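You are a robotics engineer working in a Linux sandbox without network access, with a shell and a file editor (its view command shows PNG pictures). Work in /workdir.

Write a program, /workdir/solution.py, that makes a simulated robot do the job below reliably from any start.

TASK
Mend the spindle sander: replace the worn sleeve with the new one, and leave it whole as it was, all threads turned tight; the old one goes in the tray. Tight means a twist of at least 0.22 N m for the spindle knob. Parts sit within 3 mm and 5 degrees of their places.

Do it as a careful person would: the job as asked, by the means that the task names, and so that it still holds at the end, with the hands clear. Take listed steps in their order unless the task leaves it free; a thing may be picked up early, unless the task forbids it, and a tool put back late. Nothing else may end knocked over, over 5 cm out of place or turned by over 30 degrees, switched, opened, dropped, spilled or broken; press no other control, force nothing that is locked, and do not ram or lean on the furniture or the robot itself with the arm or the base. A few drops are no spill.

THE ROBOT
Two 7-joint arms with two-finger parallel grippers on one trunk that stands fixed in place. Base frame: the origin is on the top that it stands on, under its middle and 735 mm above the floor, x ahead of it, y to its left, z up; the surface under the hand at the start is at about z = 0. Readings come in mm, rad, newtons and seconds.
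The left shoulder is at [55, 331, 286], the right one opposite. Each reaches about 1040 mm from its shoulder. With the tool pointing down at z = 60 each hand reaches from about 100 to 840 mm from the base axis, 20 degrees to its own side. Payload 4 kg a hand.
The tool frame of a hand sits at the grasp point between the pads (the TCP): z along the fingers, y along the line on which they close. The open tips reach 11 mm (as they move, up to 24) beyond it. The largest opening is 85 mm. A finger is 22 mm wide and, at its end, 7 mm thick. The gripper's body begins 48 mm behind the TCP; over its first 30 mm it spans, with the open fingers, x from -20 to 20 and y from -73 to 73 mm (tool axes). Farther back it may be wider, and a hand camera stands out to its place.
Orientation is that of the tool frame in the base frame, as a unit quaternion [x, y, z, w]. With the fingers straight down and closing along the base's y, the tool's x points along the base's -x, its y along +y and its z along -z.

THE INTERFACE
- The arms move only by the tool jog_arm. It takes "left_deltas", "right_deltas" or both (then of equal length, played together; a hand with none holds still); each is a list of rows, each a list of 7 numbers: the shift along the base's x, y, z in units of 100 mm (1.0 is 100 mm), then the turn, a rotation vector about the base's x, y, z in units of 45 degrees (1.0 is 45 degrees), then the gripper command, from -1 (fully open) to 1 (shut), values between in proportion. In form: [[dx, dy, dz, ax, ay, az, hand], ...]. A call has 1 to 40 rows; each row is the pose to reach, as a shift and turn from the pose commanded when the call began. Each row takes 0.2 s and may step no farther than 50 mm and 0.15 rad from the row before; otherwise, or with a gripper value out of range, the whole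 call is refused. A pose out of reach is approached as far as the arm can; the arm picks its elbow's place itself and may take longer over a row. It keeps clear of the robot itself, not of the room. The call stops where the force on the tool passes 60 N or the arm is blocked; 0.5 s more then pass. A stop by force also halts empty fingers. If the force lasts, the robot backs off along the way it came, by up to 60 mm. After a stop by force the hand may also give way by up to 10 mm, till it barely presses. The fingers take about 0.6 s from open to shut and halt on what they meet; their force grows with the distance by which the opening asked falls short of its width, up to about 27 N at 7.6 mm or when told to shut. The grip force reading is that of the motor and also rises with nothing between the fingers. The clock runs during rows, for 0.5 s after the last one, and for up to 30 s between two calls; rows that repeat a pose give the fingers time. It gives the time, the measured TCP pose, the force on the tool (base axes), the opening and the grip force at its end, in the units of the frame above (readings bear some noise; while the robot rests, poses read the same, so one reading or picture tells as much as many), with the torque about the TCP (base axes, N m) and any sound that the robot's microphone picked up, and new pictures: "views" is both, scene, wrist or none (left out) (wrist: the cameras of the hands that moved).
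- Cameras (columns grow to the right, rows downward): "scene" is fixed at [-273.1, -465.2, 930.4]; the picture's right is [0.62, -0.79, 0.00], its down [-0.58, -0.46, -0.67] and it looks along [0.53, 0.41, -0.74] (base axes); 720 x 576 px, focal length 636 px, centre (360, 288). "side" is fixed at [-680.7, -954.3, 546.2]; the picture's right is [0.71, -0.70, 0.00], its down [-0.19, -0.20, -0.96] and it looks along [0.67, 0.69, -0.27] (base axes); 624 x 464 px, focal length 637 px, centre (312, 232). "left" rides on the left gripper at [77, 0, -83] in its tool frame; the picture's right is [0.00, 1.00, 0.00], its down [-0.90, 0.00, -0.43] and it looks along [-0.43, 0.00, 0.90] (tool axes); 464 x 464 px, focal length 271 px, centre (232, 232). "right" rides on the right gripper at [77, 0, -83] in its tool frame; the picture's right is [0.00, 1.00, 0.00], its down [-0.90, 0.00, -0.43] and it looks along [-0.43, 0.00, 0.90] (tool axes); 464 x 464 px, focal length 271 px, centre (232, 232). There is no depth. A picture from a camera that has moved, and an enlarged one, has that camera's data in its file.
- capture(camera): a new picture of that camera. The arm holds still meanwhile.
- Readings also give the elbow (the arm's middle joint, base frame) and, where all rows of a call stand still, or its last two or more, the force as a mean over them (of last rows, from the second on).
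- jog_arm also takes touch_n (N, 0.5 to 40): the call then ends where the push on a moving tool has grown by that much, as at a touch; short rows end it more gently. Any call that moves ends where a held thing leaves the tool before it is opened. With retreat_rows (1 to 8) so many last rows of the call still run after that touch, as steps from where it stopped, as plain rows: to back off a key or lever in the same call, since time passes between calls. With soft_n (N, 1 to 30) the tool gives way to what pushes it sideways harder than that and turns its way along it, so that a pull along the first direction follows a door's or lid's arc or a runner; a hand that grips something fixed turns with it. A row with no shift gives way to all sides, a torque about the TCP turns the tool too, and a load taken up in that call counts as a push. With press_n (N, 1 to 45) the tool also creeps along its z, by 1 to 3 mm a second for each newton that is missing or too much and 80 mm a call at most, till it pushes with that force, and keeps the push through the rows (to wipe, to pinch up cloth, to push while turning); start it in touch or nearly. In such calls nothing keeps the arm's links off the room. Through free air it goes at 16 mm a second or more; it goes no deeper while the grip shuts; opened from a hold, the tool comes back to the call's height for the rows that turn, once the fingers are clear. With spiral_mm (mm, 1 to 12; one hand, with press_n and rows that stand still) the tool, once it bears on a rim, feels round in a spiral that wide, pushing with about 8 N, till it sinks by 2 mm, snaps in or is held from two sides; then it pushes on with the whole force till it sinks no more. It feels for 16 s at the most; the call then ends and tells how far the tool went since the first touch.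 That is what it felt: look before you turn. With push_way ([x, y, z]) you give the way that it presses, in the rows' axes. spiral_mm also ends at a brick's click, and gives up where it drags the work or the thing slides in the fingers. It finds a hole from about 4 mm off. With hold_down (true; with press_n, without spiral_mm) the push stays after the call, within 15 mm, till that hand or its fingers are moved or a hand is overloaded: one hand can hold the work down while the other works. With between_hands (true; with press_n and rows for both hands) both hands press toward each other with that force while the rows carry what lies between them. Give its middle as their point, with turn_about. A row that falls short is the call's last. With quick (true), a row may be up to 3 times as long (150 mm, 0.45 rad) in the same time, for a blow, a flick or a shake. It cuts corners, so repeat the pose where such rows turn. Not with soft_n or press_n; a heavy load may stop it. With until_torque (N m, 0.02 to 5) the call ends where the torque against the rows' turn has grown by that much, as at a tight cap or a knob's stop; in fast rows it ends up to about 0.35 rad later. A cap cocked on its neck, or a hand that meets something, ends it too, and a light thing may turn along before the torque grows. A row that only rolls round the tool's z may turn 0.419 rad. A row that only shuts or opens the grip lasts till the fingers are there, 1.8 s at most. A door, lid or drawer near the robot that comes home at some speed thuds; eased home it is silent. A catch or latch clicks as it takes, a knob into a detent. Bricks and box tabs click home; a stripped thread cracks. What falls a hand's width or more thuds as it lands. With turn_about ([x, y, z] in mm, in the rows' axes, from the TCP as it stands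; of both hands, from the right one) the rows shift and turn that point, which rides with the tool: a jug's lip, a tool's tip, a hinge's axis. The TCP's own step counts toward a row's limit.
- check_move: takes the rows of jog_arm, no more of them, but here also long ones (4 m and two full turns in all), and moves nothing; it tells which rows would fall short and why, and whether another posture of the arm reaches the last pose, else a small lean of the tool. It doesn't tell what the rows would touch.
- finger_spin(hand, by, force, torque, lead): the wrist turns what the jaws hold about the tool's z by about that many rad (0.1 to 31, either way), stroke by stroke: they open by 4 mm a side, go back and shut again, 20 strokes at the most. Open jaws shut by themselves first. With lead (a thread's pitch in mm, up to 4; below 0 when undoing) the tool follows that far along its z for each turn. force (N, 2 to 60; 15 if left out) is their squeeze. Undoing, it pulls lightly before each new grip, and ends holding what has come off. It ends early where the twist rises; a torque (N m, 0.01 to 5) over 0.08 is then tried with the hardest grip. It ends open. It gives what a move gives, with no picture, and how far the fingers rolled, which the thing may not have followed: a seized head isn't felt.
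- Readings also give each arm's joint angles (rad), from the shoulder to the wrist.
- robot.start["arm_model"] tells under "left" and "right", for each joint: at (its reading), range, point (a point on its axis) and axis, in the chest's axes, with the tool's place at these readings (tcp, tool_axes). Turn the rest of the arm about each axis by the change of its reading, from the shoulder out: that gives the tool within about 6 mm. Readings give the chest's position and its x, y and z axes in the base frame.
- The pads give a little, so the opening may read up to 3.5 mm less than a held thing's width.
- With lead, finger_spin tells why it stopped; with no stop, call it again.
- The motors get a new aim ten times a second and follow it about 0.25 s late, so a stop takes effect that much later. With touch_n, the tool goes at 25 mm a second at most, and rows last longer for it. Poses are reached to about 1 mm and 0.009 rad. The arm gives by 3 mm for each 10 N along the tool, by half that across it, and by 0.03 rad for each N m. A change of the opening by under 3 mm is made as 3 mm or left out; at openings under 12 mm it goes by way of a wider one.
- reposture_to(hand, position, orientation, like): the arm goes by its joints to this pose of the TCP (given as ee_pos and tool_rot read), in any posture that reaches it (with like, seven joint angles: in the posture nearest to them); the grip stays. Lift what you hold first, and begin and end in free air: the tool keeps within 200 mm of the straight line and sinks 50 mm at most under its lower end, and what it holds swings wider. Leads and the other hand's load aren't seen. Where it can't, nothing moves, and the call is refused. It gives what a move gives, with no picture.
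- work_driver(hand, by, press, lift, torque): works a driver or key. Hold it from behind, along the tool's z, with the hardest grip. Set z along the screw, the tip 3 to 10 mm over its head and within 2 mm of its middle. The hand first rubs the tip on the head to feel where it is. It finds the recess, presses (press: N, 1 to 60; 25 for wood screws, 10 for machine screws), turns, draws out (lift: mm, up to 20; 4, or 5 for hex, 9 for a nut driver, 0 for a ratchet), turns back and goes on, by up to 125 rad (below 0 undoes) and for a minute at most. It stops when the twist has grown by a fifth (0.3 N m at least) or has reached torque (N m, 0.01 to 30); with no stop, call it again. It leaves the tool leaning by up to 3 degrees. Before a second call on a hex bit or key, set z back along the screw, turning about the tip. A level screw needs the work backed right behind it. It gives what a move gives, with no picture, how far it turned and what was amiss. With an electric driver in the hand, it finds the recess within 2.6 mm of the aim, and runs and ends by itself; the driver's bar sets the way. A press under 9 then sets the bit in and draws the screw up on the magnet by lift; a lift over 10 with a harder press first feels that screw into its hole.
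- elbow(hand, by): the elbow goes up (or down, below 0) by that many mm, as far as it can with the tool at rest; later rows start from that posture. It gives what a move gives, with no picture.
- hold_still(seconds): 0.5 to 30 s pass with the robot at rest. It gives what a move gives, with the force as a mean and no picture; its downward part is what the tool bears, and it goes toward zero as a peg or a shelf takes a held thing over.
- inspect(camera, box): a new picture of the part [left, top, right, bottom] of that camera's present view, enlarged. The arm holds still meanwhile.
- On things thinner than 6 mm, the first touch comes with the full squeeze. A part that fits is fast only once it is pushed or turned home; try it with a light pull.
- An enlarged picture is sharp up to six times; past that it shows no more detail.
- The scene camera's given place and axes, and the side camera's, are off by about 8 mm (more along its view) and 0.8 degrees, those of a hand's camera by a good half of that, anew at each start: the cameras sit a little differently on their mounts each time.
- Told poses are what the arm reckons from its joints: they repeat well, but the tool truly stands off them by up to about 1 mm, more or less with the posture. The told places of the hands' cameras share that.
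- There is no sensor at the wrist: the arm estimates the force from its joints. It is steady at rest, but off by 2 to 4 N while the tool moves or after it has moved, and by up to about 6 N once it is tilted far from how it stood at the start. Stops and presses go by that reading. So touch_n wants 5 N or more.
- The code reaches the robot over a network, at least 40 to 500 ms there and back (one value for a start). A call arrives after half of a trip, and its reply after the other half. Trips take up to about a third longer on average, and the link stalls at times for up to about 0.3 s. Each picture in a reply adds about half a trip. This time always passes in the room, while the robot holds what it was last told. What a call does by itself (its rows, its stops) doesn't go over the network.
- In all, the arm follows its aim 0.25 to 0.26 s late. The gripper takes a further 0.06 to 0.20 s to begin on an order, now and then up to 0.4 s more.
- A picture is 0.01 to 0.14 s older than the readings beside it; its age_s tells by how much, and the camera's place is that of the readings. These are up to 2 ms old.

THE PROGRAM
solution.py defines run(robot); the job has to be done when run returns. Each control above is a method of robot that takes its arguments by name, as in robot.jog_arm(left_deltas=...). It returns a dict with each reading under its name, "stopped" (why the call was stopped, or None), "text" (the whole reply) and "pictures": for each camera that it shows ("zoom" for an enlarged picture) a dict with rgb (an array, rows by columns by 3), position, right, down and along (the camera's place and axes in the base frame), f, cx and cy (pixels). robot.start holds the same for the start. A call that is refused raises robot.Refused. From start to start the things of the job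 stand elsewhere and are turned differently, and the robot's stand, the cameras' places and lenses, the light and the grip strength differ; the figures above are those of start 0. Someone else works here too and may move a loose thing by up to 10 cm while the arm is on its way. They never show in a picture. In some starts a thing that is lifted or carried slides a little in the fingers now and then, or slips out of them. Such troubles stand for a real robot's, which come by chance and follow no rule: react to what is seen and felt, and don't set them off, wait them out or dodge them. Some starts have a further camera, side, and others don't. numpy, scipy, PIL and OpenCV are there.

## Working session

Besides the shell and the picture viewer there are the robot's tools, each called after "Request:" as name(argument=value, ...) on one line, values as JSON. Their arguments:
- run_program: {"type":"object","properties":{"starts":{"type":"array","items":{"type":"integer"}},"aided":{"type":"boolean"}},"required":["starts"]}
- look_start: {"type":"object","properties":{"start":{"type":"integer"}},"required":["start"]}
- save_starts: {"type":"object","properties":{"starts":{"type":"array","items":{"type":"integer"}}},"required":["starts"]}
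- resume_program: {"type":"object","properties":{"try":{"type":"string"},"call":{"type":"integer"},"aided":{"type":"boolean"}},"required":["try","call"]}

Start 0 reads:
time: 0.0
left_ee_pos: [308.0, 341.3, 426.7]
left_tool_rot: [0.001, 1.0, 0.0, 0.0]
left_wrist_force: [0.0, 0.0, 0.0]
left_ft_torque: [0.0, 0.0, 0.0]
left_width: 85.3
left_finger_force: 0.0
left_joint angles: [-1.349, -0.286, -0.881, 1.593, -0.223, 1.728, -2.686]
left_elbow: [25.9, 211.0, 688.1]
right_ee_pos: [376.0, -20.3, 315.5]
right_tool_rot: [0.002, 1.0, 0.0, 0.0]
right_wrist_force: [0.0, 0.0, 0.0]
right_ft_torque: [0.0, 0.0, 0.0]
right_width: 85.3
right_finger_force: 0.1
right_joint angles: [0.75, 0.325, -0.03, 1.438, 0.01, 1.379, 2.358]
right_elbow: [160.8, -242.8, 685.0]
chest position: [-0.1, 0.1, 285.8]
chest axes: [[1.0, -0.0004, 0.0], [0.0004, 1.0, 0.0], [0.0, 0.0, 1.0]]
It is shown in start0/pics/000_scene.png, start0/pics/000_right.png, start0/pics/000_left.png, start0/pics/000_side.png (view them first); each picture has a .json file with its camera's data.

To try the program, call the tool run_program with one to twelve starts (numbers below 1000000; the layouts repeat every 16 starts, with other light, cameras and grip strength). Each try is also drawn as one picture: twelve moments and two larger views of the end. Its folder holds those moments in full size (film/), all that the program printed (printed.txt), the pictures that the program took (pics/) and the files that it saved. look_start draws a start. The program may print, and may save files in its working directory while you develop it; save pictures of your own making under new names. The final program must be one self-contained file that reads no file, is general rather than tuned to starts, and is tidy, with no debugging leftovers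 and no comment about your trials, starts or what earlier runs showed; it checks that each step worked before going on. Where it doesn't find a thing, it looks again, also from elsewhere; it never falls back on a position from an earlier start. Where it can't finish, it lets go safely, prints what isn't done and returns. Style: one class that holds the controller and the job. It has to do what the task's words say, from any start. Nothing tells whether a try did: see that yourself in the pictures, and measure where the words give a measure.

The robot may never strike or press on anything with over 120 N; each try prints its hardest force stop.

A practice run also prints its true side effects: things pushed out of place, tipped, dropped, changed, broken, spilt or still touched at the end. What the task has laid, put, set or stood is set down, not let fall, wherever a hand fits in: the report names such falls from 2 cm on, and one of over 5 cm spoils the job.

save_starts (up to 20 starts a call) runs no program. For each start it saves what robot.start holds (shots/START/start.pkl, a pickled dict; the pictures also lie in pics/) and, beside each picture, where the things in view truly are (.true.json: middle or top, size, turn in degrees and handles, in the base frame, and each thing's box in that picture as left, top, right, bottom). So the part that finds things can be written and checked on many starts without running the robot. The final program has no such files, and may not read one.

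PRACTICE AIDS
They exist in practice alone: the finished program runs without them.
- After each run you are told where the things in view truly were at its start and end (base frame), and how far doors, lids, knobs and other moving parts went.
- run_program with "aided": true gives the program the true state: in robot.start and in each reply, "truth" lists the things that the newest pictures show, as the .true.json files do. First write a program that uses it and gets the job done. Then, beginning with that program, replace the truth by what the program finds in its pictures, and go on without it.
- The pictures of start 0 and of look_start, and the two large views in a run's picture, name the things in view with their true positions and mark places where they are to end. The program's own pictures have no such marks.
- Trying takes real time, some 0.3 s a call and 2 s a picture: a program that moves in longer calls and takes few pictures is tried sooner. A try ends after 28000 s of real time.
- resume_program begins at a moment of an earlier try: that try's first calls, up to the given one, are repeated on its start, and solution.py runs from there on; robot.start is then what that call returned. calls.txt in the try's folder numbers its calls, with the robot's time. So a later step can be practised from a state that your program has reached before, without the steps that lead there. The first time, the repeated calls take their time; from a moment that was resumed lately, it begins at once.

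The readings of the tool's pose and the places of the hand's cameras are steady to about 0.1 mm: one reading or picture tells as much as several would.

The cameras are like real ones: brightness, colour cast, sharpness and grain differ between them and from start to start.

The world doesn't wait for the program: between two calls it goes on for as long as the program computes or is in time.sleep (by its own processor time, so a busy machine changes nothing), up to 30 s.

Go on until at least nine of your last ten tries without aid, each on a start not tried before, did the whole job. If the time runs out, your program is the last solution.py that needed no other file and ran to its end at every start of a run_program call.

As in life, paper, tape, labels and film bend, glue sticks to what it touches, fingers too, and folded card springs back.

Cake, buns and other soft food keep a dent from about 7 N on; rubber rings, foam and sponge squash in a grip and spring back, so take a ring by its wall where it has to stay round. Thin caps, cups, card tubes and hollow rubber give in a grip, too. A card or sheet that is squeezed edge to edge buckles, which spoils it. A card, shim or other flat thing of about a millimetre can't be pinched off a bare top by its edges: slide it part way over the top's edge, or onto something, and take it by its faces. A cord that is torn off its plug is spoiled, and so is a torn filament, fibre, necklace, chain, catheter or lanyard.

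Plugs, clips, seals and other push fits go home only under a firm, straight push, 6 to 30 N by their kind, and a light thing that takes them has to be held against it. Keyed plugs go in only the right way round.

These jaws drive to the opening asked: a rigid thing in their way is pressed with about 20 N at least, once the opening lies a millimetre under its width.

```bash
cd /workdir; ls -laR . | head -50; cat start0/pics/*.json; nproc; free -g
```

```text
.:
total 16
drwxr-xr-x  4 agent agent 4096 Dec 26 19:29 .
drwxr-xr-x 22 root  root  4096 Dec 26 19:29 ..
drwxr-xr-x  2 agent agent 4096 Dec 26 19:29 pics
drwxr-xr-x  3 agent agent 4096 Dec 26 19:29 start0

./pics:
total 8
drwxr-xr-x 2 agent agent 4096 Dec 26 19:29 .
drwxr-xr-x 4 agent agent 4096 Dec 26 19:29 ..

./start0:
total 12
drwxr-xr-x 3 agent agent 4096 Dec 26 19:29 .
drwxr-xr-x 4 agent agent 4096 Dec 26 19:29 ..
drwxr-xr-x 2 agent agent 4096 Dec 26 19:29 pics

./start0/pics:
total 1540
drwxr-xr-x 2 agent agent   4096 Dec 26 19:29 .
drwxr-xr-x 3 agent agent   4096 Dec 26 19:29 ..
-rw-r--r-- 1 agent agent    192 Jan  1  1970 000_left.json
-rw-r--r-- 1 agent agent 240781 Jan  1  1970 000_left.png
-rw-r--r-- 1 agent agent    193 Jan  1  1970 000_right.json
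-rw-r--r-- 1 agent agent 267296 Jan  1  1970 000_right.png
-rw-r--r-- 1 agent agent    196 Jan  1  1970 000_scene.json
-rw-r--r-- 1 agent agent 619312 Jan  1  1970 000_scene.png
-rw-r--r-- 1 agent agent    197 Jan  1  1970 000_side.json
-rw-r--r-- 1 agent agent 415208 Jan  1  1970 000_side.png
{"position": [230.6, 340.9, 511.3], "right": [0.0021, 1.0, -0.0011], "down": [0.902, -0.0014, 0.4316], "along": [0.4316, -0.0019, -0.902], "f": 270.7, "cx": 232.0, "cy": 232.0, "age_s": 0.076}{"position": [300.3, -19.8, 398.8], "right": [0.0038, 1.0, 0.0006], "down": [0.9021, -0.0036, 0.4317], "along": [0.4317, -0.0011, -0.9021], "f": 270.7, "cx": 232.0, "cy": 232.0, "age_s": 0.072}{"position": [-273.1, -465.2, 930.4], "right": [0.6154, -0.7882, 0.0], "down": [-0.585, -0.4568, -0.6701], "along": [0.5282, 0.4124, -0.7423], "f": 636.5, "cx": 360.0, "cy": 288.0, "age_s": 0.086}{"position": [-680.7, -954.3, 546.2], "right": [0.7148, -0.6993, 0.0], "down": [-0.1922, -0.1964, -0.9615], "along": [0.6724, 0.6873, -0.2748], "f": 637.4, "cx": 312.0, "cy": 232.0, "age_s": 0.066}2
               total        used        free      shared  buff/cache   available
Mem:               3           0           3           0           0           3
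Swap:              0           0           0
```

View /workdir/start0/pics/000_scene.png

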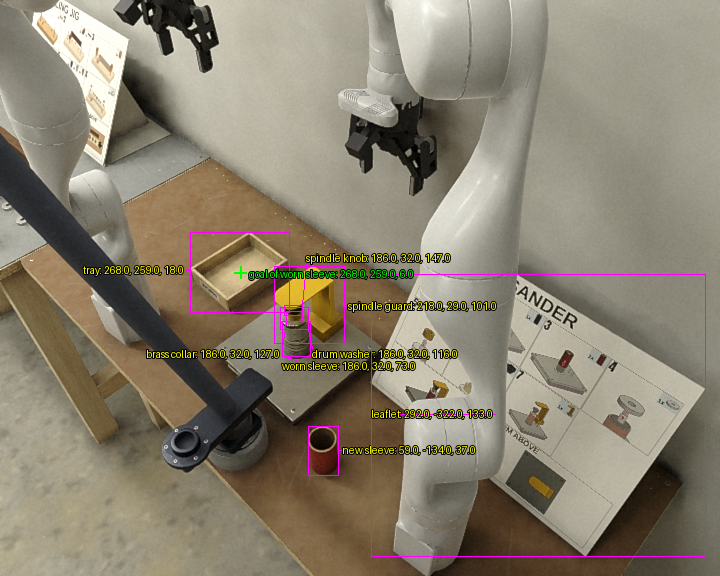

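View /workdir/start0/pics/000_right.png

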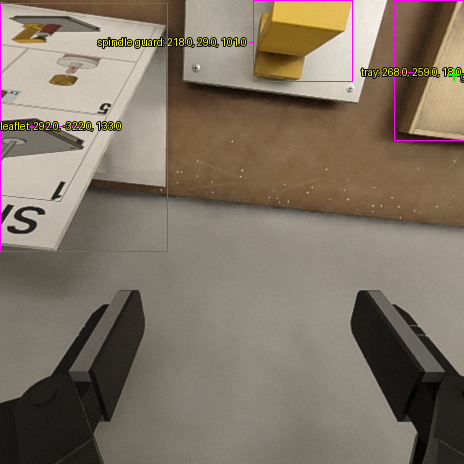

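View /workdir/start0/pics/000_left.png

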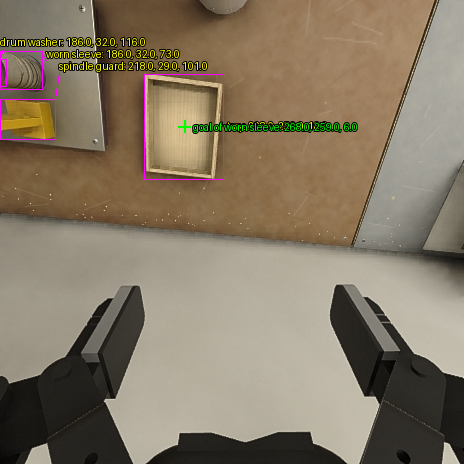

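View /workdir/start0/pics/000_side.png

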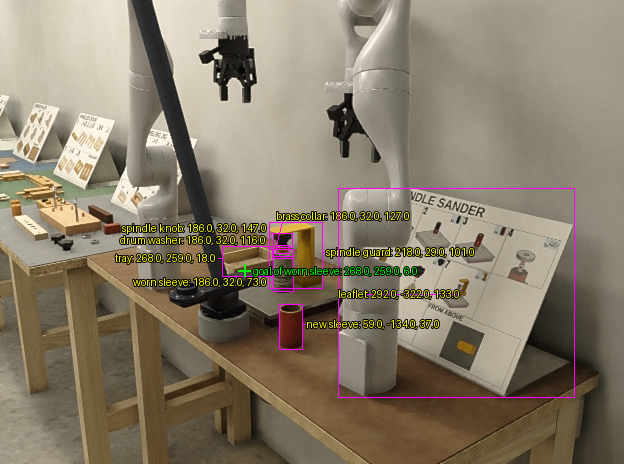

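Request:
save_starts(starts=[0,1,2,3,4,5,6,7,8,9,10,11,12,13,14,15])

```text
shots/0: start.pkl, pics/000_scene.true.json, pics/000_right.true.json, pics/000_left.true.json, pics/000_side.true.json
shots/1: start.pkl, pics/000_scene.true.json, pics/000_right.true.json, pics/000_left.true.json, pics/000_side.true.json
shots/2: start.pkl, pics/000_scene.true.json, pics/000_right.true.json, pics/000_left.true.json, pics/000_side.true.json
shots/3: start.pkl, pics/000_scene.true.json, pics/000_right.true.json, pics/000_left.true.json, pics/000_side.true.json
shots/4: start.pkl, pics/000_scene.true.json, pics/000_right.true.json, pics/000_left.true.json, pics/000_side.true.json
shots/5: start.pkl, pics/000_scene.true.json, pics/000_right.true.json, pics/000_left.true.json, pics/000_side.true.json
shots/6: start.pkl, pics/000_scene.true.json, pics/000_right.true.json, pics/000_left.true.json, pics/000_side.true.json
shots/7: start.pkl, pics/000_scene.true.json, pics/000_right.true.json, pics/000_left.true.json, pics/000_side.true.json
shots/8: start.pkl, pics/000_scene.true.json, pics/000_right.true.json, pics/000_left.true.json, pics/000_side.true.json
shots/9: start.pkl, pics/000_scene.true.json, pics/000_right.true.json, pics/000_left.true.json, pics/000_side.true.json
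shots/10: start.pkl, pics/000_scene.true.json, pics/000_right.true.json, pics/000_left.true.json, pics/000_side.true.json
shots/11: start.pkl, pics/000_scene.true.json, pics/000_right.true.json, pics/000_left.true.json, pics/000_side.true.json
shots/12: start.pkl, pics/000_scene.true.json, pics/000_right.true.json, pics/000_left.true.json, pics/000_side.true.json
shots/13: start.pkl, pics/000_scene.true.json, pics/000_right.true.json, pics/000_left.true.json, pics/000_side.true.json
shots/14: start.pkl, pics/000_scene.true.json, pics/000_right.true.json, pics/000_left.true.json, pics/000_side.true.json
shots/15: start.pkl, pics/000_scene.true.json, pics/000_right.true.json, pics/000_left.true.json, pics/000_side.true.json
```

```bash
cd /workdir; ls shots/0 shots/0/pics; cat shots/0/pics/000_scene.true.json; echo; cat shots/0/pics/000_left.true.json; python3 -c "
import pickle
d=pickle.load(open('shots/0/start.pkl','rb'))
for k,v in d.items():
    if k=='pictures':
        for c,p in v.items(): print(c,{a:(b if a!='rgb' else b.shape) for a,b in p.items()})
    else: print(k,v)
"; python3 -V; pip list 2>/dev/null
```

```text
shots/0:
pics
start.pkl

shots/0/pics:
000_left.json
000_left.png
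000_left.true.json
000_right.json
000_right.png
000_right.true.json
000_scene.json
000_scene.png
000_scene.true.json
000_side.json
000_side.png
000_side.true.json
{"time_s": 0.0, "things": [{"name": "new sleeve", "centre": [59.0, -134.0, 37.0], "size": [43.0, 43.0, 74.0], "yaw": -141.0, "tilt": 0, "foot_top_z": [0.0, 74.0], "box": [308, 426, 338, 475]}, {"name": "drum washer", "centre": [186.0, 32.0, 116.0], "size": [46.0, 46.0, 8.0], "yaw": -97.0, "tilt": 0, "foot_top_z": [112.0, 120.0], "box": [280, 307, 308, 329]}, {"name": "brass collar", "centre": [186.0, 32.0, 127.0], "size": [26.0, 26.0, 14.0], "yaw": -97.0, "tilt": 0, "foot_top_z": [120.0, 134.0], "box": [286, 311, 302, 321]}, {"name": "spindle guard", "centre": [218.0, 29.0, 101.0], "size": [50.0, 116.0, 137.0], "yaw": -97.0, "tilt": 0, "foot_top_z": [32.0, 169.0], "box": [274, 266, 344, 343]}, {"name": "spindle knob", "centre": [186.0, 32.0, 147.0], "size": [40.0, 38.0, 26.0], "yaw": -97.0, "tilt": 0, "foot_top_z": [134.0, 160.0], "box": [284, 305, 302, 315]}, {"name": "worn sleeve", "centre": [186.0, 32.0, 73.0], "size": [43.0, 43.0, 74.0], "yaw": -97.0, "tilt": 0, "foot_top_z": [36.0, 110.0], "box": [282, 321, 310, 356]}, {"name": "worn tray", "top": [268.0, 259.0, 6.0], "size": [108.0, 138.0], "yaw": -97.0}, {"name": "leaflet", "centre": [292.0, -322.0, 133.0], "size": [420.0, 193.0, 265.0], "yaw": -97.0, "tilt": 0, "foot_top_z": [0.0, 265.0], "box": [371, 274, 705, 556]}, {"name": "tray", "centre": [268.0, 259.0, 18.0], "size": [120.0, 150.0, 35.0], "yaw": -97.0, "tilt": 0, "foot_top_z": [0.0, 35.0], "box": [190, 232, 289, 312]}]}
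{"time_s": 0.0, "things": [{"name": "new sleeve", "centre": [59.0, -134.0, 37.0], "size": [43.0, 43.0, 74.0], "yaw": -141.0, "tilt": 0, "foot_top_z": [0.0, 74.0]}, {"name": "drum washer", "centre": [186.0, 32.0, 116.0], "size": [46.0, 46.0, 8.0], "yaw": -97.0, "tilt": 0, "foot_top_z": [112.0, 120.0], "box": [0, 59, 6, 86]}, {"name": "brass collar", "centre": [186.0, 32.0, 127.0], "size": [26.0, 26.0, 14.0], "yaw": -97.0, "tilt": 0, "foot_top_z": [120.0, 134.0]}, {"name": "spindle guard", "centre": [218.0, 29.0, 101.0], "size": [50.0, 116.0, 137.0], "yaw": -97.0, "tilt": 0, "foot_top_z": [32.0, 169.0], "box": [0, 99, 55, 139]}, {"name": "spindle knob", "centre": [186.0, 32.0, 147.0], "size": [40.0, 38.0, 26.0], "yaw": -97.0, "tilt": 0, "foot_top_z": [134.0, 160.0]}, {"name": "worn sleeve", "centre": [186.0, 32.0, 73.0], "size": [43.0, 43.0, 74.0], "yaw": -97.0, "tilt": 0, "foot_top_z": [36.0, 110.0], "box": [0, 51, 42, 89]}, {"name": "worn tray", "top": [268.0, 259.0, 6.0], "size": [108.0, 138.0], "yaw": -97.0}, {"name": "leaflet", "centre": [292.0, -322.0, 133.0], "size": [420.0, 193.0, 265.0], "yaw": -97.0, "tilt": 0, "foot_top_z": [0.0, 265.0]}, {"name": "tray", "centre": [268.0, 259.0, 18.0], "size": [120.0, 150.0, 35.0], "yaw": -97.0, "tilt": 0, "foot_top_z": [0.0, 35.0], "box": [144, 74, 223, 179]}]}stopped None
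text time: 0.0
left_ee_pos: [308.0, 341.3, 426.7]
left_tool_rot: [0.001, 1.0, 0.0, 0.0]
left_wrist_force: [0.0, 0.0, 0.0]
left_ft_torque: [0.0, 0.0, 0.0]
left_width: 85.3
left_finger_force: 0.0
left_joint angles: [-1.349, -0.286, -0.881, 1.593, -0.223, 1.728, -2.686]
left_elbow: [25.9, 211.0, 688.1]
right_ee_pos: [376.0, -20.3, 315.5]
right_tool_rot: [0.002, 1.0, 0.0, 0.0]
right_wrist_force: [0.0, 0.0, 0.0]
right_ft_torque: [0.0, 0.0, 0.0]
right_width: 85.3
right_finger_force: 0.1
right_joint angles: [0.75, 0.325, -0.03, 1.438, 0.01, 1.379, 2.358]
right_elbow: [160.8, -242.8, 685.0]
chest position: [-0.1, 0.1, 285.8]
chest axes: [[1.0, -0.0004, 0.0], [0.0004, 1.0, 0.0], [0.0, 0.0, 1.0]]
time 0.0
left_ee_pos [308.0, 341.3, 426.7]
left_tool_rot [0.001, 1.0, 0.0, 0.0]
left_wrist_force [0.0, 0.0, 0.0]
left_ft_torque [0.0, 0.0, 0.0]
left_width 85.3
left_finger_force 0.0
left_joint angles [-1.349, -0.286, -0.881, 1.593, -0.223, 1.728, -2.686]
left_elbow [25.9, 211.0, 688.1]
right_ee_pos [376.0, -20.3, 315.5]
right_tool_rot [0.002, 1.0, 0.0, 0.0]
right_wrist_force [0.0, 0.0, 0.0]
right_ft_torque [0.0, 0.0, 0.0]
right_width 85.3
right_finger_force 0.1
right_joint angles [0.75, 0.325, -0.03, 1.438, 0.01, 1.379, 2.358]
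right_elbow [160.8, -242.8, 685.0]
chest position [-0.1, 0.1, 285.8]
chest axes [[1.0, -0.0004, 0.0], [0.0004, 1.0, 0.0], [0.0, 0.0, 1.0]]
scene {'position': array([-273.1, -465.2,  930.4]), 'right': array([ 0.6154, -0.7882,  0.    ]), 'down': array([-0.585 , -0.4568, -0.6701]), 'along': array([ 0.5282,  0.4124, -0.7423]), 'f': 636.5, 'cx': 360.0, 'cy': 288.0, 'age_s': 0.086, 'rgb': (576, 720, 3)}
right {'position': array([300.3, -19.8, 398.8]), 'right': array([3.8e-03, 1.0e+00, 6.0e-04]), 'down': array([ 0.9021, -0.0036,  0.4317]), 'along': array([ 0.4317, -0.0011, -0.9021]), 'f': 270.7, 'cx': 232.0, 'cy': 232.0, 'age_s': 0.072, 'rgb': (464, 464, 3)}
left {'position': array([230.6, 340.9, 511.3]), 'right': array([ 0.0021,  1.    , -0.0011]), 'down': array([ 0.902 , -0.0014,  0.4316]), 'along': array([ 0.4316, -0.0019, -0.902 ]), 'f': 270.7, 'cx': 232.0, 'cy': 232.0, 'age_s': 0.076, 'rgb': (464, 464, 3)}
side {'position': array([-680.7, -954.3,  546.2]), 'right': array([ 0.7148, -0.6993,  0.    ]), 'down': array([-0.1922, -0.1964, -0.9615]), 'along': array([ 0.6724,  0.6873, -0.2748]), 'f': 637.4, 'cx': 312.0, 'cy': 232.0, 'age_s': 0.066, 'rgb': (464, 624, 3)}
arm_model {'left': {'at': [-1.34966, -0.28606, -0.88069, 1.59366, -0.22305, 1.72875, -2.68693], 'range': [[-3.05433, 3.05433], [-2.19911, 2.19911], [-3.05433, 3.05433], [0.03491, 2.53073], [-3.05433, 3.05433], [-2.04204, 2.04204], [-3.05433, 3.05433]], 'point': [[60.0, 330.0, -128.3], [54.8, 331.2, 0.0], [35.5, 274.7, 201.9], [25.4, 211.2, 402.3], [213.3, 296.0, 433.8], [307.4, 341.7, 450.5], [307.6, 341.4, 283.0]], 'axis': [[0.0, 0.0, -1.0], [-0.9757, 0.2193, 0.0], [-0.0619, -0.2753, 0.9594], [-0.4588, 0.8615, 0.2176], [0.8876, 0.4329, 0.1576], [-0.4382, 0.8989, -0.0008], [0.0007, -0.0006, -1.0]], 'slides': [False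, False, False, False, False, False, False], 'tcp': [307.7, 341.3, 141.0], 'tool_axes': [[-1.0, 0.0011, -0.0007], [0.0011, 1.0, -0.0006], [0.0007, -0.0006, -1.0]]}, 'right': {'at': [0.75119, 0.32428, -0.03037, 1.43798, 0.00977, 1.37864, 2.35707], 'range': [[-3.05433, 3.05433], [-2.19911, 2.19911], [-3.05433, 3.05433], [0.03491, 2.53073], [-3.05433, 3.05433], [-2.04204, 2.04204], [-3.05433, 3.05433]], 'point': [[60.0, -330.0, -128.3], [63.7, -333.9, 0.0], [117.0, -292.8, 199.5], [161.5, -242.5, 398.9], [302.2, -93.8, 359.4], [375.9, -20.4, 339.2], [375.9, -20.2, 171.8]], 'axis': [[0.0, 0.0, 1.0], [-0.6825, 0.7308, 0.0], [-0.2329, -0.2175, -0.9479], [-0.7032, 0.7109, 0.0097], [-0.6967, -0.6917, 0.1901], [-0.7046, 0.7096, 0.0001], [-0.0005, -0.0007, 1.0]], 'slides': [False, False, False, False, False, False, False], 'tcp': [376.0, -20.1, 29.7], 'tool_axes': [[-1.0, 0.0027, -0.0005], [0.0027, 1.0, 0.0007], [0.0005, 0.0007, -1.0]]}}
Python 3.13.15
```

```bash
cd /workdir; cat > summ.py <<'E'
import json,pickle,sys,glob,os
for s in sorted(int(os.path.basename(p)) for p in glob.glob('shots/*')):
    d=pickle.load(open(f'shots/{s}/start.pkl','rb'))
    t=json.load(open(f'shots/{s}/pics/000_scene.true.json'))
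    print(s,list(d['pictures']),d['left_ee_pos'],d['right_ee_pos'],d['chest position'],d['pictures']['scene']['position'], d['pictures']['scene']['f'],d['pictures']['left']['f'],d['pictures']['right']['f'])
    for th in t['things']:
        print('    ',th['name'],th.get('centre',th.get('top')),th['size'],th['yaw'],th.get('foot_top_z'))
E
python3 summ.py; python3 -c "
import cv2,scipy,numpy,PIL;print(cv2.__version__,scipy.__version__,numpy.__version__,PIL.__version__)
try:
    import matplotlib; print('mpl')
except Exception as e: print(e)"
```

```text
0 ['scene', 'right', 'left', 'side'] [308.0, 341.3, 426.7] [376.0, -20.3, 315.5] [-0.1, 0.1, 285.8] [-273.1 -465.2  930.4] 636.5 270.7 270.7
     new sleeve [59.0, -134.0, 37.0] [43.0, 43.0, 74.0] -141.0 [0.0, 74.0]
     drum washer [186.0, 32.0, 116.0] [46.0, 46.0, 8.0] -97.0 [112.0, 120.0]
     brass collar [186.0, 32.0, 127.0] [26.0, 26.0, 14.0] -97.0 [120.0, 134.0]
     spindle guard [218.0, 29.0, 101.0] [50.0, 116.0, 137.0] -97.0 [32.0, 169.0]
     spindle knob [186.0, 32.0, 147.0] [40.0, 38.0, 26.0] -97.0 [134.0, 160.0]
     worn sleeve [186.0, 32.0, 73.0] [43.0, 43.0, 74.0] -97.0 [36.0, 110.0]
     worn tray [268.0, 259.0, 6.0] [108.0, 138.0] -97.0 None
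     leaflet [292.0, -322.0, 133.0] [420.0, 193.0, 265.0] -97.0 [0.0, 265.0]
     tray [268.0, 259.0, 18.0] [120.0, 150.0, 35.0] -97.0 [0.0, 35.0]
1 ['scene', 'right', 'left', 'side'] [403.4, 363.9, 404.4] [373.2, -46.4, 315.0] [-0.0, -0.0, 285.7] [-467.5 -512.3 1244.4] 791.3 270.7 270.7
     new sleeve [373.0, 42.0, 37.0] [43.0, 43.0, 74.0] 23.0 [0.0, 74.0]
     drum washer [186.0, 32.0, 116.0] [46.0, 46.0, 8.0] -97.0 [112.0, 120.0]
     brass collar [186.0, 32.0, 127.0] [26.0, 26.0, 14.0] -97.0 [120.0, 134.0]
     spindle guard [218.0, 29.0, 101.0] [50.0, 116.0, 137.0] -97.0 [32.0, 169.0]
     spindle knob [186.0, 32.0, 147.0] [40.0, 38.0, 26.0] -97.0 [134.0, 160.0]
     worn sleeve [186.0, 32.0, 73.0] [43.0, 43.0, 74.0] -97.0 [36.0, 110.0]
     worn tray [268.0, 259.0, 6.0] [108.0, 138.0] -97.0 None
     leaflet [251.0, -316.0, 133.0] [420.0, 193.0, 265.0] -99.0 [0.0, 265.0]
     tray [268.0, 259.0, 18.0] [120.0, 150.0, 35.0] -97.0 [0.0, 35.0]
2 ['scene', 'right', 'left', 'side'] [350.4, 472.8, 408.3] [372.6, 50.0, 380.8] [0.1, 0.0, 285.9] [-448.4 -872.8  866. ] 791.3 270.7 270.7
     new sleeve [95.0, -88.0, 37.0] [43.0, 43.0, 74.0] -84.0 [0.0, 74.0]
     drum washer [186.0, 132.0, 116.0] [46.0, 46.0, 8.0] -97.0 [112.0, 120.0]
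     brass collar [186.0, 132.0, 127.0] [26.0, 26.0, 14.0] -97.0 [120.0, 134.0]
     spindle guard [218.0, 129.0, 101.0] [50.0, 116.0, 137.0] -97.0 [32.0, 169.0]
     spindle knob [186.0, 132.0, 147.0] [40.0, 38.0, 26.0] -97.0 [134.0, 160.0]
     worn sleeve [186.0, 132.0, 73.0] [43.0, 43.0, 74.0] -97.0 [36.0, 110.0]
     worn tray [268.0, 359.0, 6.0] [108.0, 138.0] -97.0 None
     leaflet [279.0, -215.0, 133.0] [420.0, 193.0, 265.0] -95.0 [0.0, 265.0]
     tray [268.0, 359.0, 18.0] [120.0, 150.0, 35.0] -97.0 [0.0, 35.0]
3 ['scene', 'right', 'left', 'side'] [398.9, 483.4, 358.1] [372.7, 51.2, 376.7] [-0.1, -0.2, 285.7] [-260.8 -556.8  784.1] 618.5 270.7 270.7
     new sleeve [103.0, -82.0, 37.0] [43.0, 43.0, 74.0] -6.0 [0.0, 74.0]
     drum washer [186.0, 132.0, 116.0] [46.0, 46.0, 8.0] -97.0 [112.0, 120.0]
     brass collar [186.0, 132.0, 127.0] [26.0, 26.0, 14.0] -97.0 [120.0, 134.0]
     spindle guard [218.0, 129.0, 101.0] [50.0, 116.0, 137.0] -97.0 [32.0, 169.0]
     spindle knob [186.0, 132.0, 147.0] [40.0, 38.0, 26.0] -97.0 [134.0, 160.0]
     worn sleeve [186.0, 132.0, 73.0] [43.0, 43.0, 74.0] -97.0 [36.0, 110.0]
     worn tray [268.0, 359.0, 6.0] [108.0, 138.0] -97.0 None
     tray [268.0, 359.0, 18.0] [120.0, 150.0, 35.0] -97.0 [0.0, 35.0]
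     leaflet [292.0, -222.0, 133.0] [420.0, 193.0, 265.0] -97.0 [0.0, 265.0]
4 ['scene', 'right', 'left', 'side'] [338.1, 312.4, 406.5] [376.5, 4.0, 314.9] [-0.1, -0.1, 285.8] [-666.  -792.8  890.8] 791.3 270.7 270.7
     new sleeve [51.0, -113.0, 37.0] [43.0, 43.0, 74.0] -177.0 [0.0, 74.0]
     drum washer [186.0, 32.0, 116.0] [46.0, 46.0, 8.0] -97.0 [112.0, 120.0]
     brass collar [186.0, 32.0, 127.0] [26.0, 26.0, 14.0] -97.0 [120.0, 134.0]
     spindle guard [218.0, 29.0, 101.0] [50.0, 116.0, 137.0] -97.0 [32.0, 169.0]
     spindle knob [186.0, 32.0, 147.0] [40.0, 38.0, 26.0] -97.0 [134.0, 160.0]
     worn sleeve [186.0, 32.0, 73.0] [43.0, 43.0, 74.0] -97.0 [36.0, 110.0]
     worn tray [268.0, 259.0, 6.0] [108.0, 138.0] -97.0 None
     tray [268.0, 259.0, 18.0] [120.0, 150.0, 35.0] -97.0 [0.0, 35.0]
     leaflet [278.0, -326.0, 133.0] [420.0, 193.0, 265.0] -95.0 [0.0, 265.0]
5 ['scene', 'right', 'left', 'side'] [390.8, 377.2, 358.0] [376.0, 13.2, 396.1] [0.1, 0.0, 285.9] [-392.5 -560.6  753. ] 706.1 270.7 270.7
     new sleeve [125.0, -157.0, 37.0] [43.0, 43.0, 74.0] 104.0 [0.0, 74.0]
     drum washer [186.0, 32.0, 116.0] [46.0, 46.0, 8.0] -96.0 [112.0, 120.0]
     brass collar [186.0, 32.0, 127.0] [26.0, 26.0, 14.0] -96.0 [120.0, 134.0]
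     spindle guard [218.0, 29.0, 101.0] [50.0, 116.0, 137.0] -96.0 [32.0, 169.0]
     spindle knob [186.0, 32.0, 147.0] [40.0, 38.0, 26.0] -96.0 [134.0, 160.0]
     worn sleeve [186.0, 32.0, 73.0] [43.0, 43.0, 74.0] -96.0 [36.0, 110.0]
     worn tray [268.0, 260.0, 6.0] [108.0, 138.0] -96.0 None
     tray [268.0, 260.0, 18.0] [120.0, 150.0, 35.0] -96.0 [0.0, 35.0]
6 ['scene', 'right', 'left', 'side'] [357.7, 546.9, 393.8] [374.7, 34.9, 315.3] [0.1, -0.1, 285.9] [-610.4 -705.8  918.6] 791.3 270.7 270.7
     new sleeve [123.0, -45.0, 37.0] [43.0, 43.0, 74.0] -18.0 [0.0, 74.0]
     drum washer [186.0, 132.0, 116.0] [46.0, 46.0, 8.0] -97.0 [112.0, 120.0]
     brass collar [186.0, 132.0, 127.0] [26.0, 26.0, 14.0] -97.0 [120.0, 134.0]
     spindle guard [218.0, 129.0, 101.0] [50.0, 116.0, 137.0] -97.0 [32.0, 169.0]
     spindle knob [186.0, 132.0, 147.0] [40.0, 38.0, 26.0] -97.0 [134.0, 160.0]
     worn sleeve [186.0, 132.0, 73.0] [43.0, 43.0, 74.0] -97.0 [36.0, 110.0]
     worn tray [268.0, 359.0, 6.0] [108.0, 138.0] -97.0 None
     leaflet [283.0, -210.0, 133.0] [420.0, 193.0, 265.0] -95.0 [0.0, 265.0]
     tray [268.0, 359.0, 18.0] [120.0, 150.0, 35.0] -97.0 [0.0, 35.0]
7 ['scene', 'right', 'left', 'side'] [384.0, 496.3, 386.9] [374.0, 40.4, 314.8] [-0.0, 0.2, 285.7] [-275.2 -640.2  743.4] 611.8 270.7 270.7
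     new sleeve [355.0, 122.0, 37.0] [43.0, 43.0, 74.0] -28.0 [0.0, 74.0]
     drum washer [186.0, 82.0, 116.0] [46.0, 46.0, 8.0] -96.0 [112.0, 120.0]
     brass collar [186.0, 82.0, 127.0] [26.0, 26.0, 14.0] -96.0 [120.0, 134.0]
     spindle guard [218.0, 79.0, 101.0] [50.0, 116.0, 137.0] -96.0 [32.0, 169.0]
     spindle knob [186.0, 82.0, 147.0] [40.0, 38.0, 26.0] -96.0 [134.0, 160.0]
     worn sleeve [186.0, 82.0, 73.0] [43.0, 43.0, 74.0] -96.0 [36.0, 110.0]
     worn tray [268.0, 310.0, 6.0] [108.0, 138.0] -96.0 None
     leaflet [286.0, -262.0, 133.0] [420.0, 193.0, 265.0] -96.0 [0.0, 265.0]
     tray [268.0, 310.0, 18.0] [120.0, 150.0, 35.0] -96.0 [0.0, 35.0]
8 ['scene', 'right', 'left', 'side'] [364.5, 280.0, 346.0] [372.7, -51.9, 348.7] [0.1, 0.1, 285.8] [-451.5 -555.9  735.3] 741.6 270.7 270.7
     new sleeve [77.0, -128.0, 37.0] [43.0, 43.0, 74.0] -54.0 [0.0, 74.0]
     drum washer [186.0, 32.0, 116.0] [46.0, 46.0, 8.0] -96.0 [112.0, 120.0]
     brass collar [186.0, 32.0, 127.0] [26.0, 26.0, 14.0] -96.0 [120.0, 134.0]
     spindle guard [218.0, 29.0, 101.0] [50.0, 116.0, 137.0] -96.0 [32.0, 169.0]
     spindle knob [186.0, 32.0, 147.0] [40.0, 38.0, 26.0] -96.0 [134.0, 160.0]
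     worn sleeve [186.0, 32.0, 73.0] [43.0, 43.0, 74.0] -96.0 [36.0, 110.0]
     worn tray [268.0, 260.0, 6.0] [108.0, 138.0] -96.0 None
     tray [268.0, 260.0, 18.0] [120.0, 150.0, 35.0] -96.0 [0.0, 35.0]
     leaflet [281.0, -323.0, 133.0] [420.0, 193.0, 265.0] -96.0 [0.0, 265.0]
9 ['scene', 'right', 'left', 'side'] [410.4, 474.7, 373.7] [375.7, 21.1, 421.7] [0.1, -0.1, 285.8] [-807.8 -747.3  475.5] 791.3 270.7 270.7
     new sleeve [23.0, 97.0, 37.0] [43.0, 43.0, 74.0] -144.0 [0.0, 74.0]
     drum washer [186.0, 132.0, 116.0] [46.0, 46.0, 8.0] -97.0 [112.0, 120.0]
     brass collar [186.0, 132.0, 127.0] [26.0, 26.0, 14.0] -97.0 [120.0, 134.0]
     spindle guard [218.0, 129.0, 101.0] [50.0, 116.0, 137.0] -97.0 [32.0, 169.0]
     spindle knob [186.0, 132.0, 147.0] [40.0, 38.0, 26.0] -97.0 [134.0, 160.0]
     worn sleeve [186.0, 132.0, 73.0] [43.0, 43.0, 74.0] -97.0 [36.0, 110.0]
     worn tray [268.0, 359.0, 6.0] [108.0, 138.0] -97.0 None
     tray [268.0, 359.0, 18.0] [120.0, 150.0, 35.0] -97.0 [0.0, 35.0]
     leaflet [269.0, -229.0, 133.0] [420.0, 193.0, 265.0] -96.0 [0.0, 265.0]
10 ['scene', 'right', 'left', 'side'] [385.1, 463.4, 422.5] [375.3, 25.1, 315.1] [-0.0, -0.1, 285.6] [-289.6 -573.3  835.7] 592.9 270.7 270.7
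     new sleeve [85.0, -162.0, 37.0] [43.0, 43.0, 74.0] -25.0 [0.0, 74.0]
     drum washer [186.0, 82.0, 116.0] [46.0, 46.0, 8.0] -97.0 [112.0, 120.0]
     brass collar [186.0, 82.0, 127.0] [26.0, 26.0, 14.0] -97.0 [120.0, 134.0]
     spindle guard [218.0, 79.0, 101.0] [50.0, 116.0, 137.0] -97.0 [32.0, 169.0]
     spindle knob [186.0, 82.0, 147.0] [40.0, 38.0, 26.0] -97.0 [134.0, 160.0]
     worn sleeve [186.0, 82.0, 73.0] [43.0, 43.0, 74.0] -97.0 [36.0, 110.0]
     worn tray [268.0, 309.0, 6.0] [108.0, 138.0] -97.0 None
     leaflet [292.0, -272.0, 133.0] [420.0, 193.0, 265.0] -97.0 [0.0, 265.0]
     tray [268.0, 309.0, 18.0] [120.0, 150.0, 35.0] -97.0 [0.0, 35.0]
11 ['scene', 'right', 'left', 'side'] [355.5, 411.3, 436.5] [375.8, 18.7, 423.8] [-0.2, -0.1, 285.7] [-514.2 -679.1 1049.2] 791.3 270.7 270.7
     new sleeve [122.0, -93.0, 37.0] [43.0, 43.0, 74.0] -167.0 [0.0, 74.0]
     drum washer [186.0, 132.0, 116.0] [46.0, 46.0, 8.0] -97.0 [112.0, 120.0]
     brass collar [186.0, 132.0, 127.0] [26.0, 26.0, 14.0] -97.0 [120.0, 134.0]
     spindle guard [218.0, 129.0, 101.0] [50.0, 116.0, 137.0] -97.0 [32.0, 169.0]
     spindle knob [186.0, 132.0, 147.0] [40.0, 38.0, 26.0] -97.0 [134.0, 160.0]
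     worn sleeve [186.0, 132.0, 73.0] [43.0, 43.0, 74.0] -97.0 [36.0, 110.0]
     worn tray [268.0, 359.0, 6.0] [108.0, 138.0] -97.0 None
     leaflet [292.0, -222.0, 133.0] [420.0, 193.0, 265.0] -97.0 [0.0, 265.0]
     tray [268.0, 359.0, 18.0] [120.0, 150.0, 35.0] -97.0 [0.0, 35.0]
12 ['scene', 'right', 'left', 'side'] [326.6, 434.6, 440.1] [370.9, 62.6, 315.0] [-0.1, 0.0, 285.8] [-581.4 -749.8  908.1] 791.3 270.7 270.7
     new sleeve [125.0, -105.0, 37.0] [43.0, 43.0, 74.0] -73.0 [0.0, 74.0]
     drum washer [186.0, 132.0, 116.0] [46.0, 46.0, 8.0] -97.0 [112.0, 120.0]
     brass collar [186.0, 132.0, 127.0] [26.0, 26.0, 14.0] -97.0 [120.0, 134.0]
     spindle guard [218.0, 129.0, 101.0] [50.0, 116.0, 137.0] -97.0 [32.0, 169.0]
     spindle knob [186.0, 132.0, 147.0] [40.0, 38.0, 26.0] -97.0 [134.0, 160.0]
     worn sleeve [186.0, 132.0, 73.0] [43.0, 43.0, 74.0] -97.0 [36.0, 110.0]
     worn tray [268.0, 359.0, 6.0] [108.0, 138.0] -97.0 None
     leaflet [280.0, -219.0, 133.0] [420.0, 193.0, 265.0] -93.0 [0.0, 265.0]
     tray [268.0, 359.0, 18.0] [120.0, 150.0, 35.0] -97.0 [0.0, 35.0]
13 ['scene', 'right', 'left', 'side'] [368.0, 275.7, 335.4] [372.2, -55.7, 394.1] [-0.1, -0.0, 286.2] [-392.8 -534.8  801.8] 741.9 270.7 270.7
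     new sleeve [110.0, -177.0, 37.0] [43.0, 43.0, 74.0] 98.0 [0.0, 74.0]
     drum washer [186.0, 32.0, 116.0] [46.0, 46.0, 8.0] -97.0 [112.0, 120.0]
     brass collar [186.0, 32.0, 127.0] [26.0, 26.0, 14.0] -97.0 [120.0, 134.0]
     spindle guard [218.0, 29.0, 101.0] [50.0, 116.0, 137.0] -97.0 [32.0, 169.0]
     spindle knob [186.0, 32.0, 147.0] [40.0, 38.0, 26.0] -97.0 [134.0, 160.0]
     worn sleeve [186.0, 32.0, 73.0] [43.0, 43.0, 74.0] -97.0 [36.0, 110.0]
     worn tray [268.0, 259.0, 6.0] [108.0, 138.0] -97.0 None
     tray [268.0, 259.0, 18.0] [120.0, 150.0, 35.0] -97.0 [0.0, 35.0]
     leaflet [281.0, -319.0, 133.0] [420.0, 193.0, 265.0] -99.0 [0.0, 265.0]
14 ['scene', 'right', 'left', 'side'] [377.4, 390.9, 376.6] [374.1, -41.3, 395.2] [0.1, -0.0, 285.9] [-112.7   36.4  790.2] 268.5 270.7 270.7
     new sleeve [41.0, -91.0, 37.0] [43.0, 43.0, 74.0] -12.0 [0.0, 74.0]
     drum washer [186.0, 32.0, 116.0] [46.0, 46.0, 8.0] -97.0 [112.0, 120.0]
     brass collar [186.0, 32.0, 127.0] [26.0, 26.0, 14.0] -97.0 [120.0, 134.0]
     spindle guard [218.0, 29.0, 101.0] [50.0, 116.0, 137.0] -97.0 [32.0, 169.0]
     spindle knob [186.0, 32.0, 147.0] [40.0, 38.0, 26.0] -97.0 [134.0, 160.0]
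     worn sleeve [186.0, 32.0, 73.0] [43.0, 43.0, 74.0] -97.0 [36.0, 110.0]
     worn tray [268.0, 259.0, 6.0] [108.0, 138.0] -97.0 None
     tray [268.0, 259.0, 18.0] [120.0, 150.0, 35.0] -97.0 [0.0, 35.0]
     leaflet [277.0, -323.0, 133.0] [420.0, 193.0, 265.0] -93.0 [0.0, 265.0]
15 ['scene', 'right', 'left', 'side'] [365.3, 487.1, 358.2] [374.8, 34.5, 315.2] [-0.3, -0.1, 285.9] [-401.8 -555.8 1197.2] 791.3 270.7 270.7
     new sleeve [24.0, -105.0, 37.0] [43.0, 43.0, 74.0] -111.0 [0.0, 74.0]
     drum washer [186.0, 132.0, 116.0] [46.0, 46.0, 8.0] -97.0 [112.0, 120.0]
     brass collar [186.0, 132.0, 127.0] [26.0, 26.0, 14.0] -97.0 [120.0, 134.0]
     spindle guard [218.0, 129.0, 101.0] [50.0, 116.0, 137.0] -97.0 [32.0, 169.0]
     spindle knob [186.0, 132.0, 147.0] [40.0, 38.0, 26.0] -97.0 [134.0, 160.0]
     worn sleeve [186.0, 132.0, 73.0] [43.0, 43.0, 74.0] -97.0 [36.0, 110.0]
     worn tray [268.0, 359.0, 6.0] [108.0, 138.0] -97.0 None
     leaflet [292.0, -222.0, 133.0] [420.0, 193.0, 265.0] -97.0 [0.0, 265.0]
     tray [268.0, 359.0, 18.0] [120.0, 150.0, 35.0] -97.0 [0.0, 35.0]
4.12.0 1.16.1 2.3.5 12.3.0
No module named 'matplotlib'
```

```bash
cd /workdir; cat > mont.py <<'E'
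import sys
from PIL import Image
out=sys.argv[1]; cols=int(sys.argv[2]); sc=float(sys.argv[3]); fs=sys.argv[4:]
ims=[Image.open(f).convert('RGB') for f in fs]
ims=[i.resize((int(i.width*sc),int(i.height*sc)),Image.LANCZOS) for i in ims]
w=max(i.width for i in ims);h=max(i.height for i in ims)
rows=(len(ims)+cols-1)//cols
M=Image.new('RGB',(w*cols,h*rows))
for k,i in enumerate(ims): M.paste(i,((k%cols)*w,(k//cols)*h))
M.save(out)
E
python3 mont.py pics/m1.png 3 0.9 shots/{1,2,3,4,5,6}/pics/000_scene.png; python3 mont.py pics/m2.png 3 0.9 shots/{7,8,9,10,11,12,13,14,15}/pics/000_scene.png
```

```text
(no output)
```

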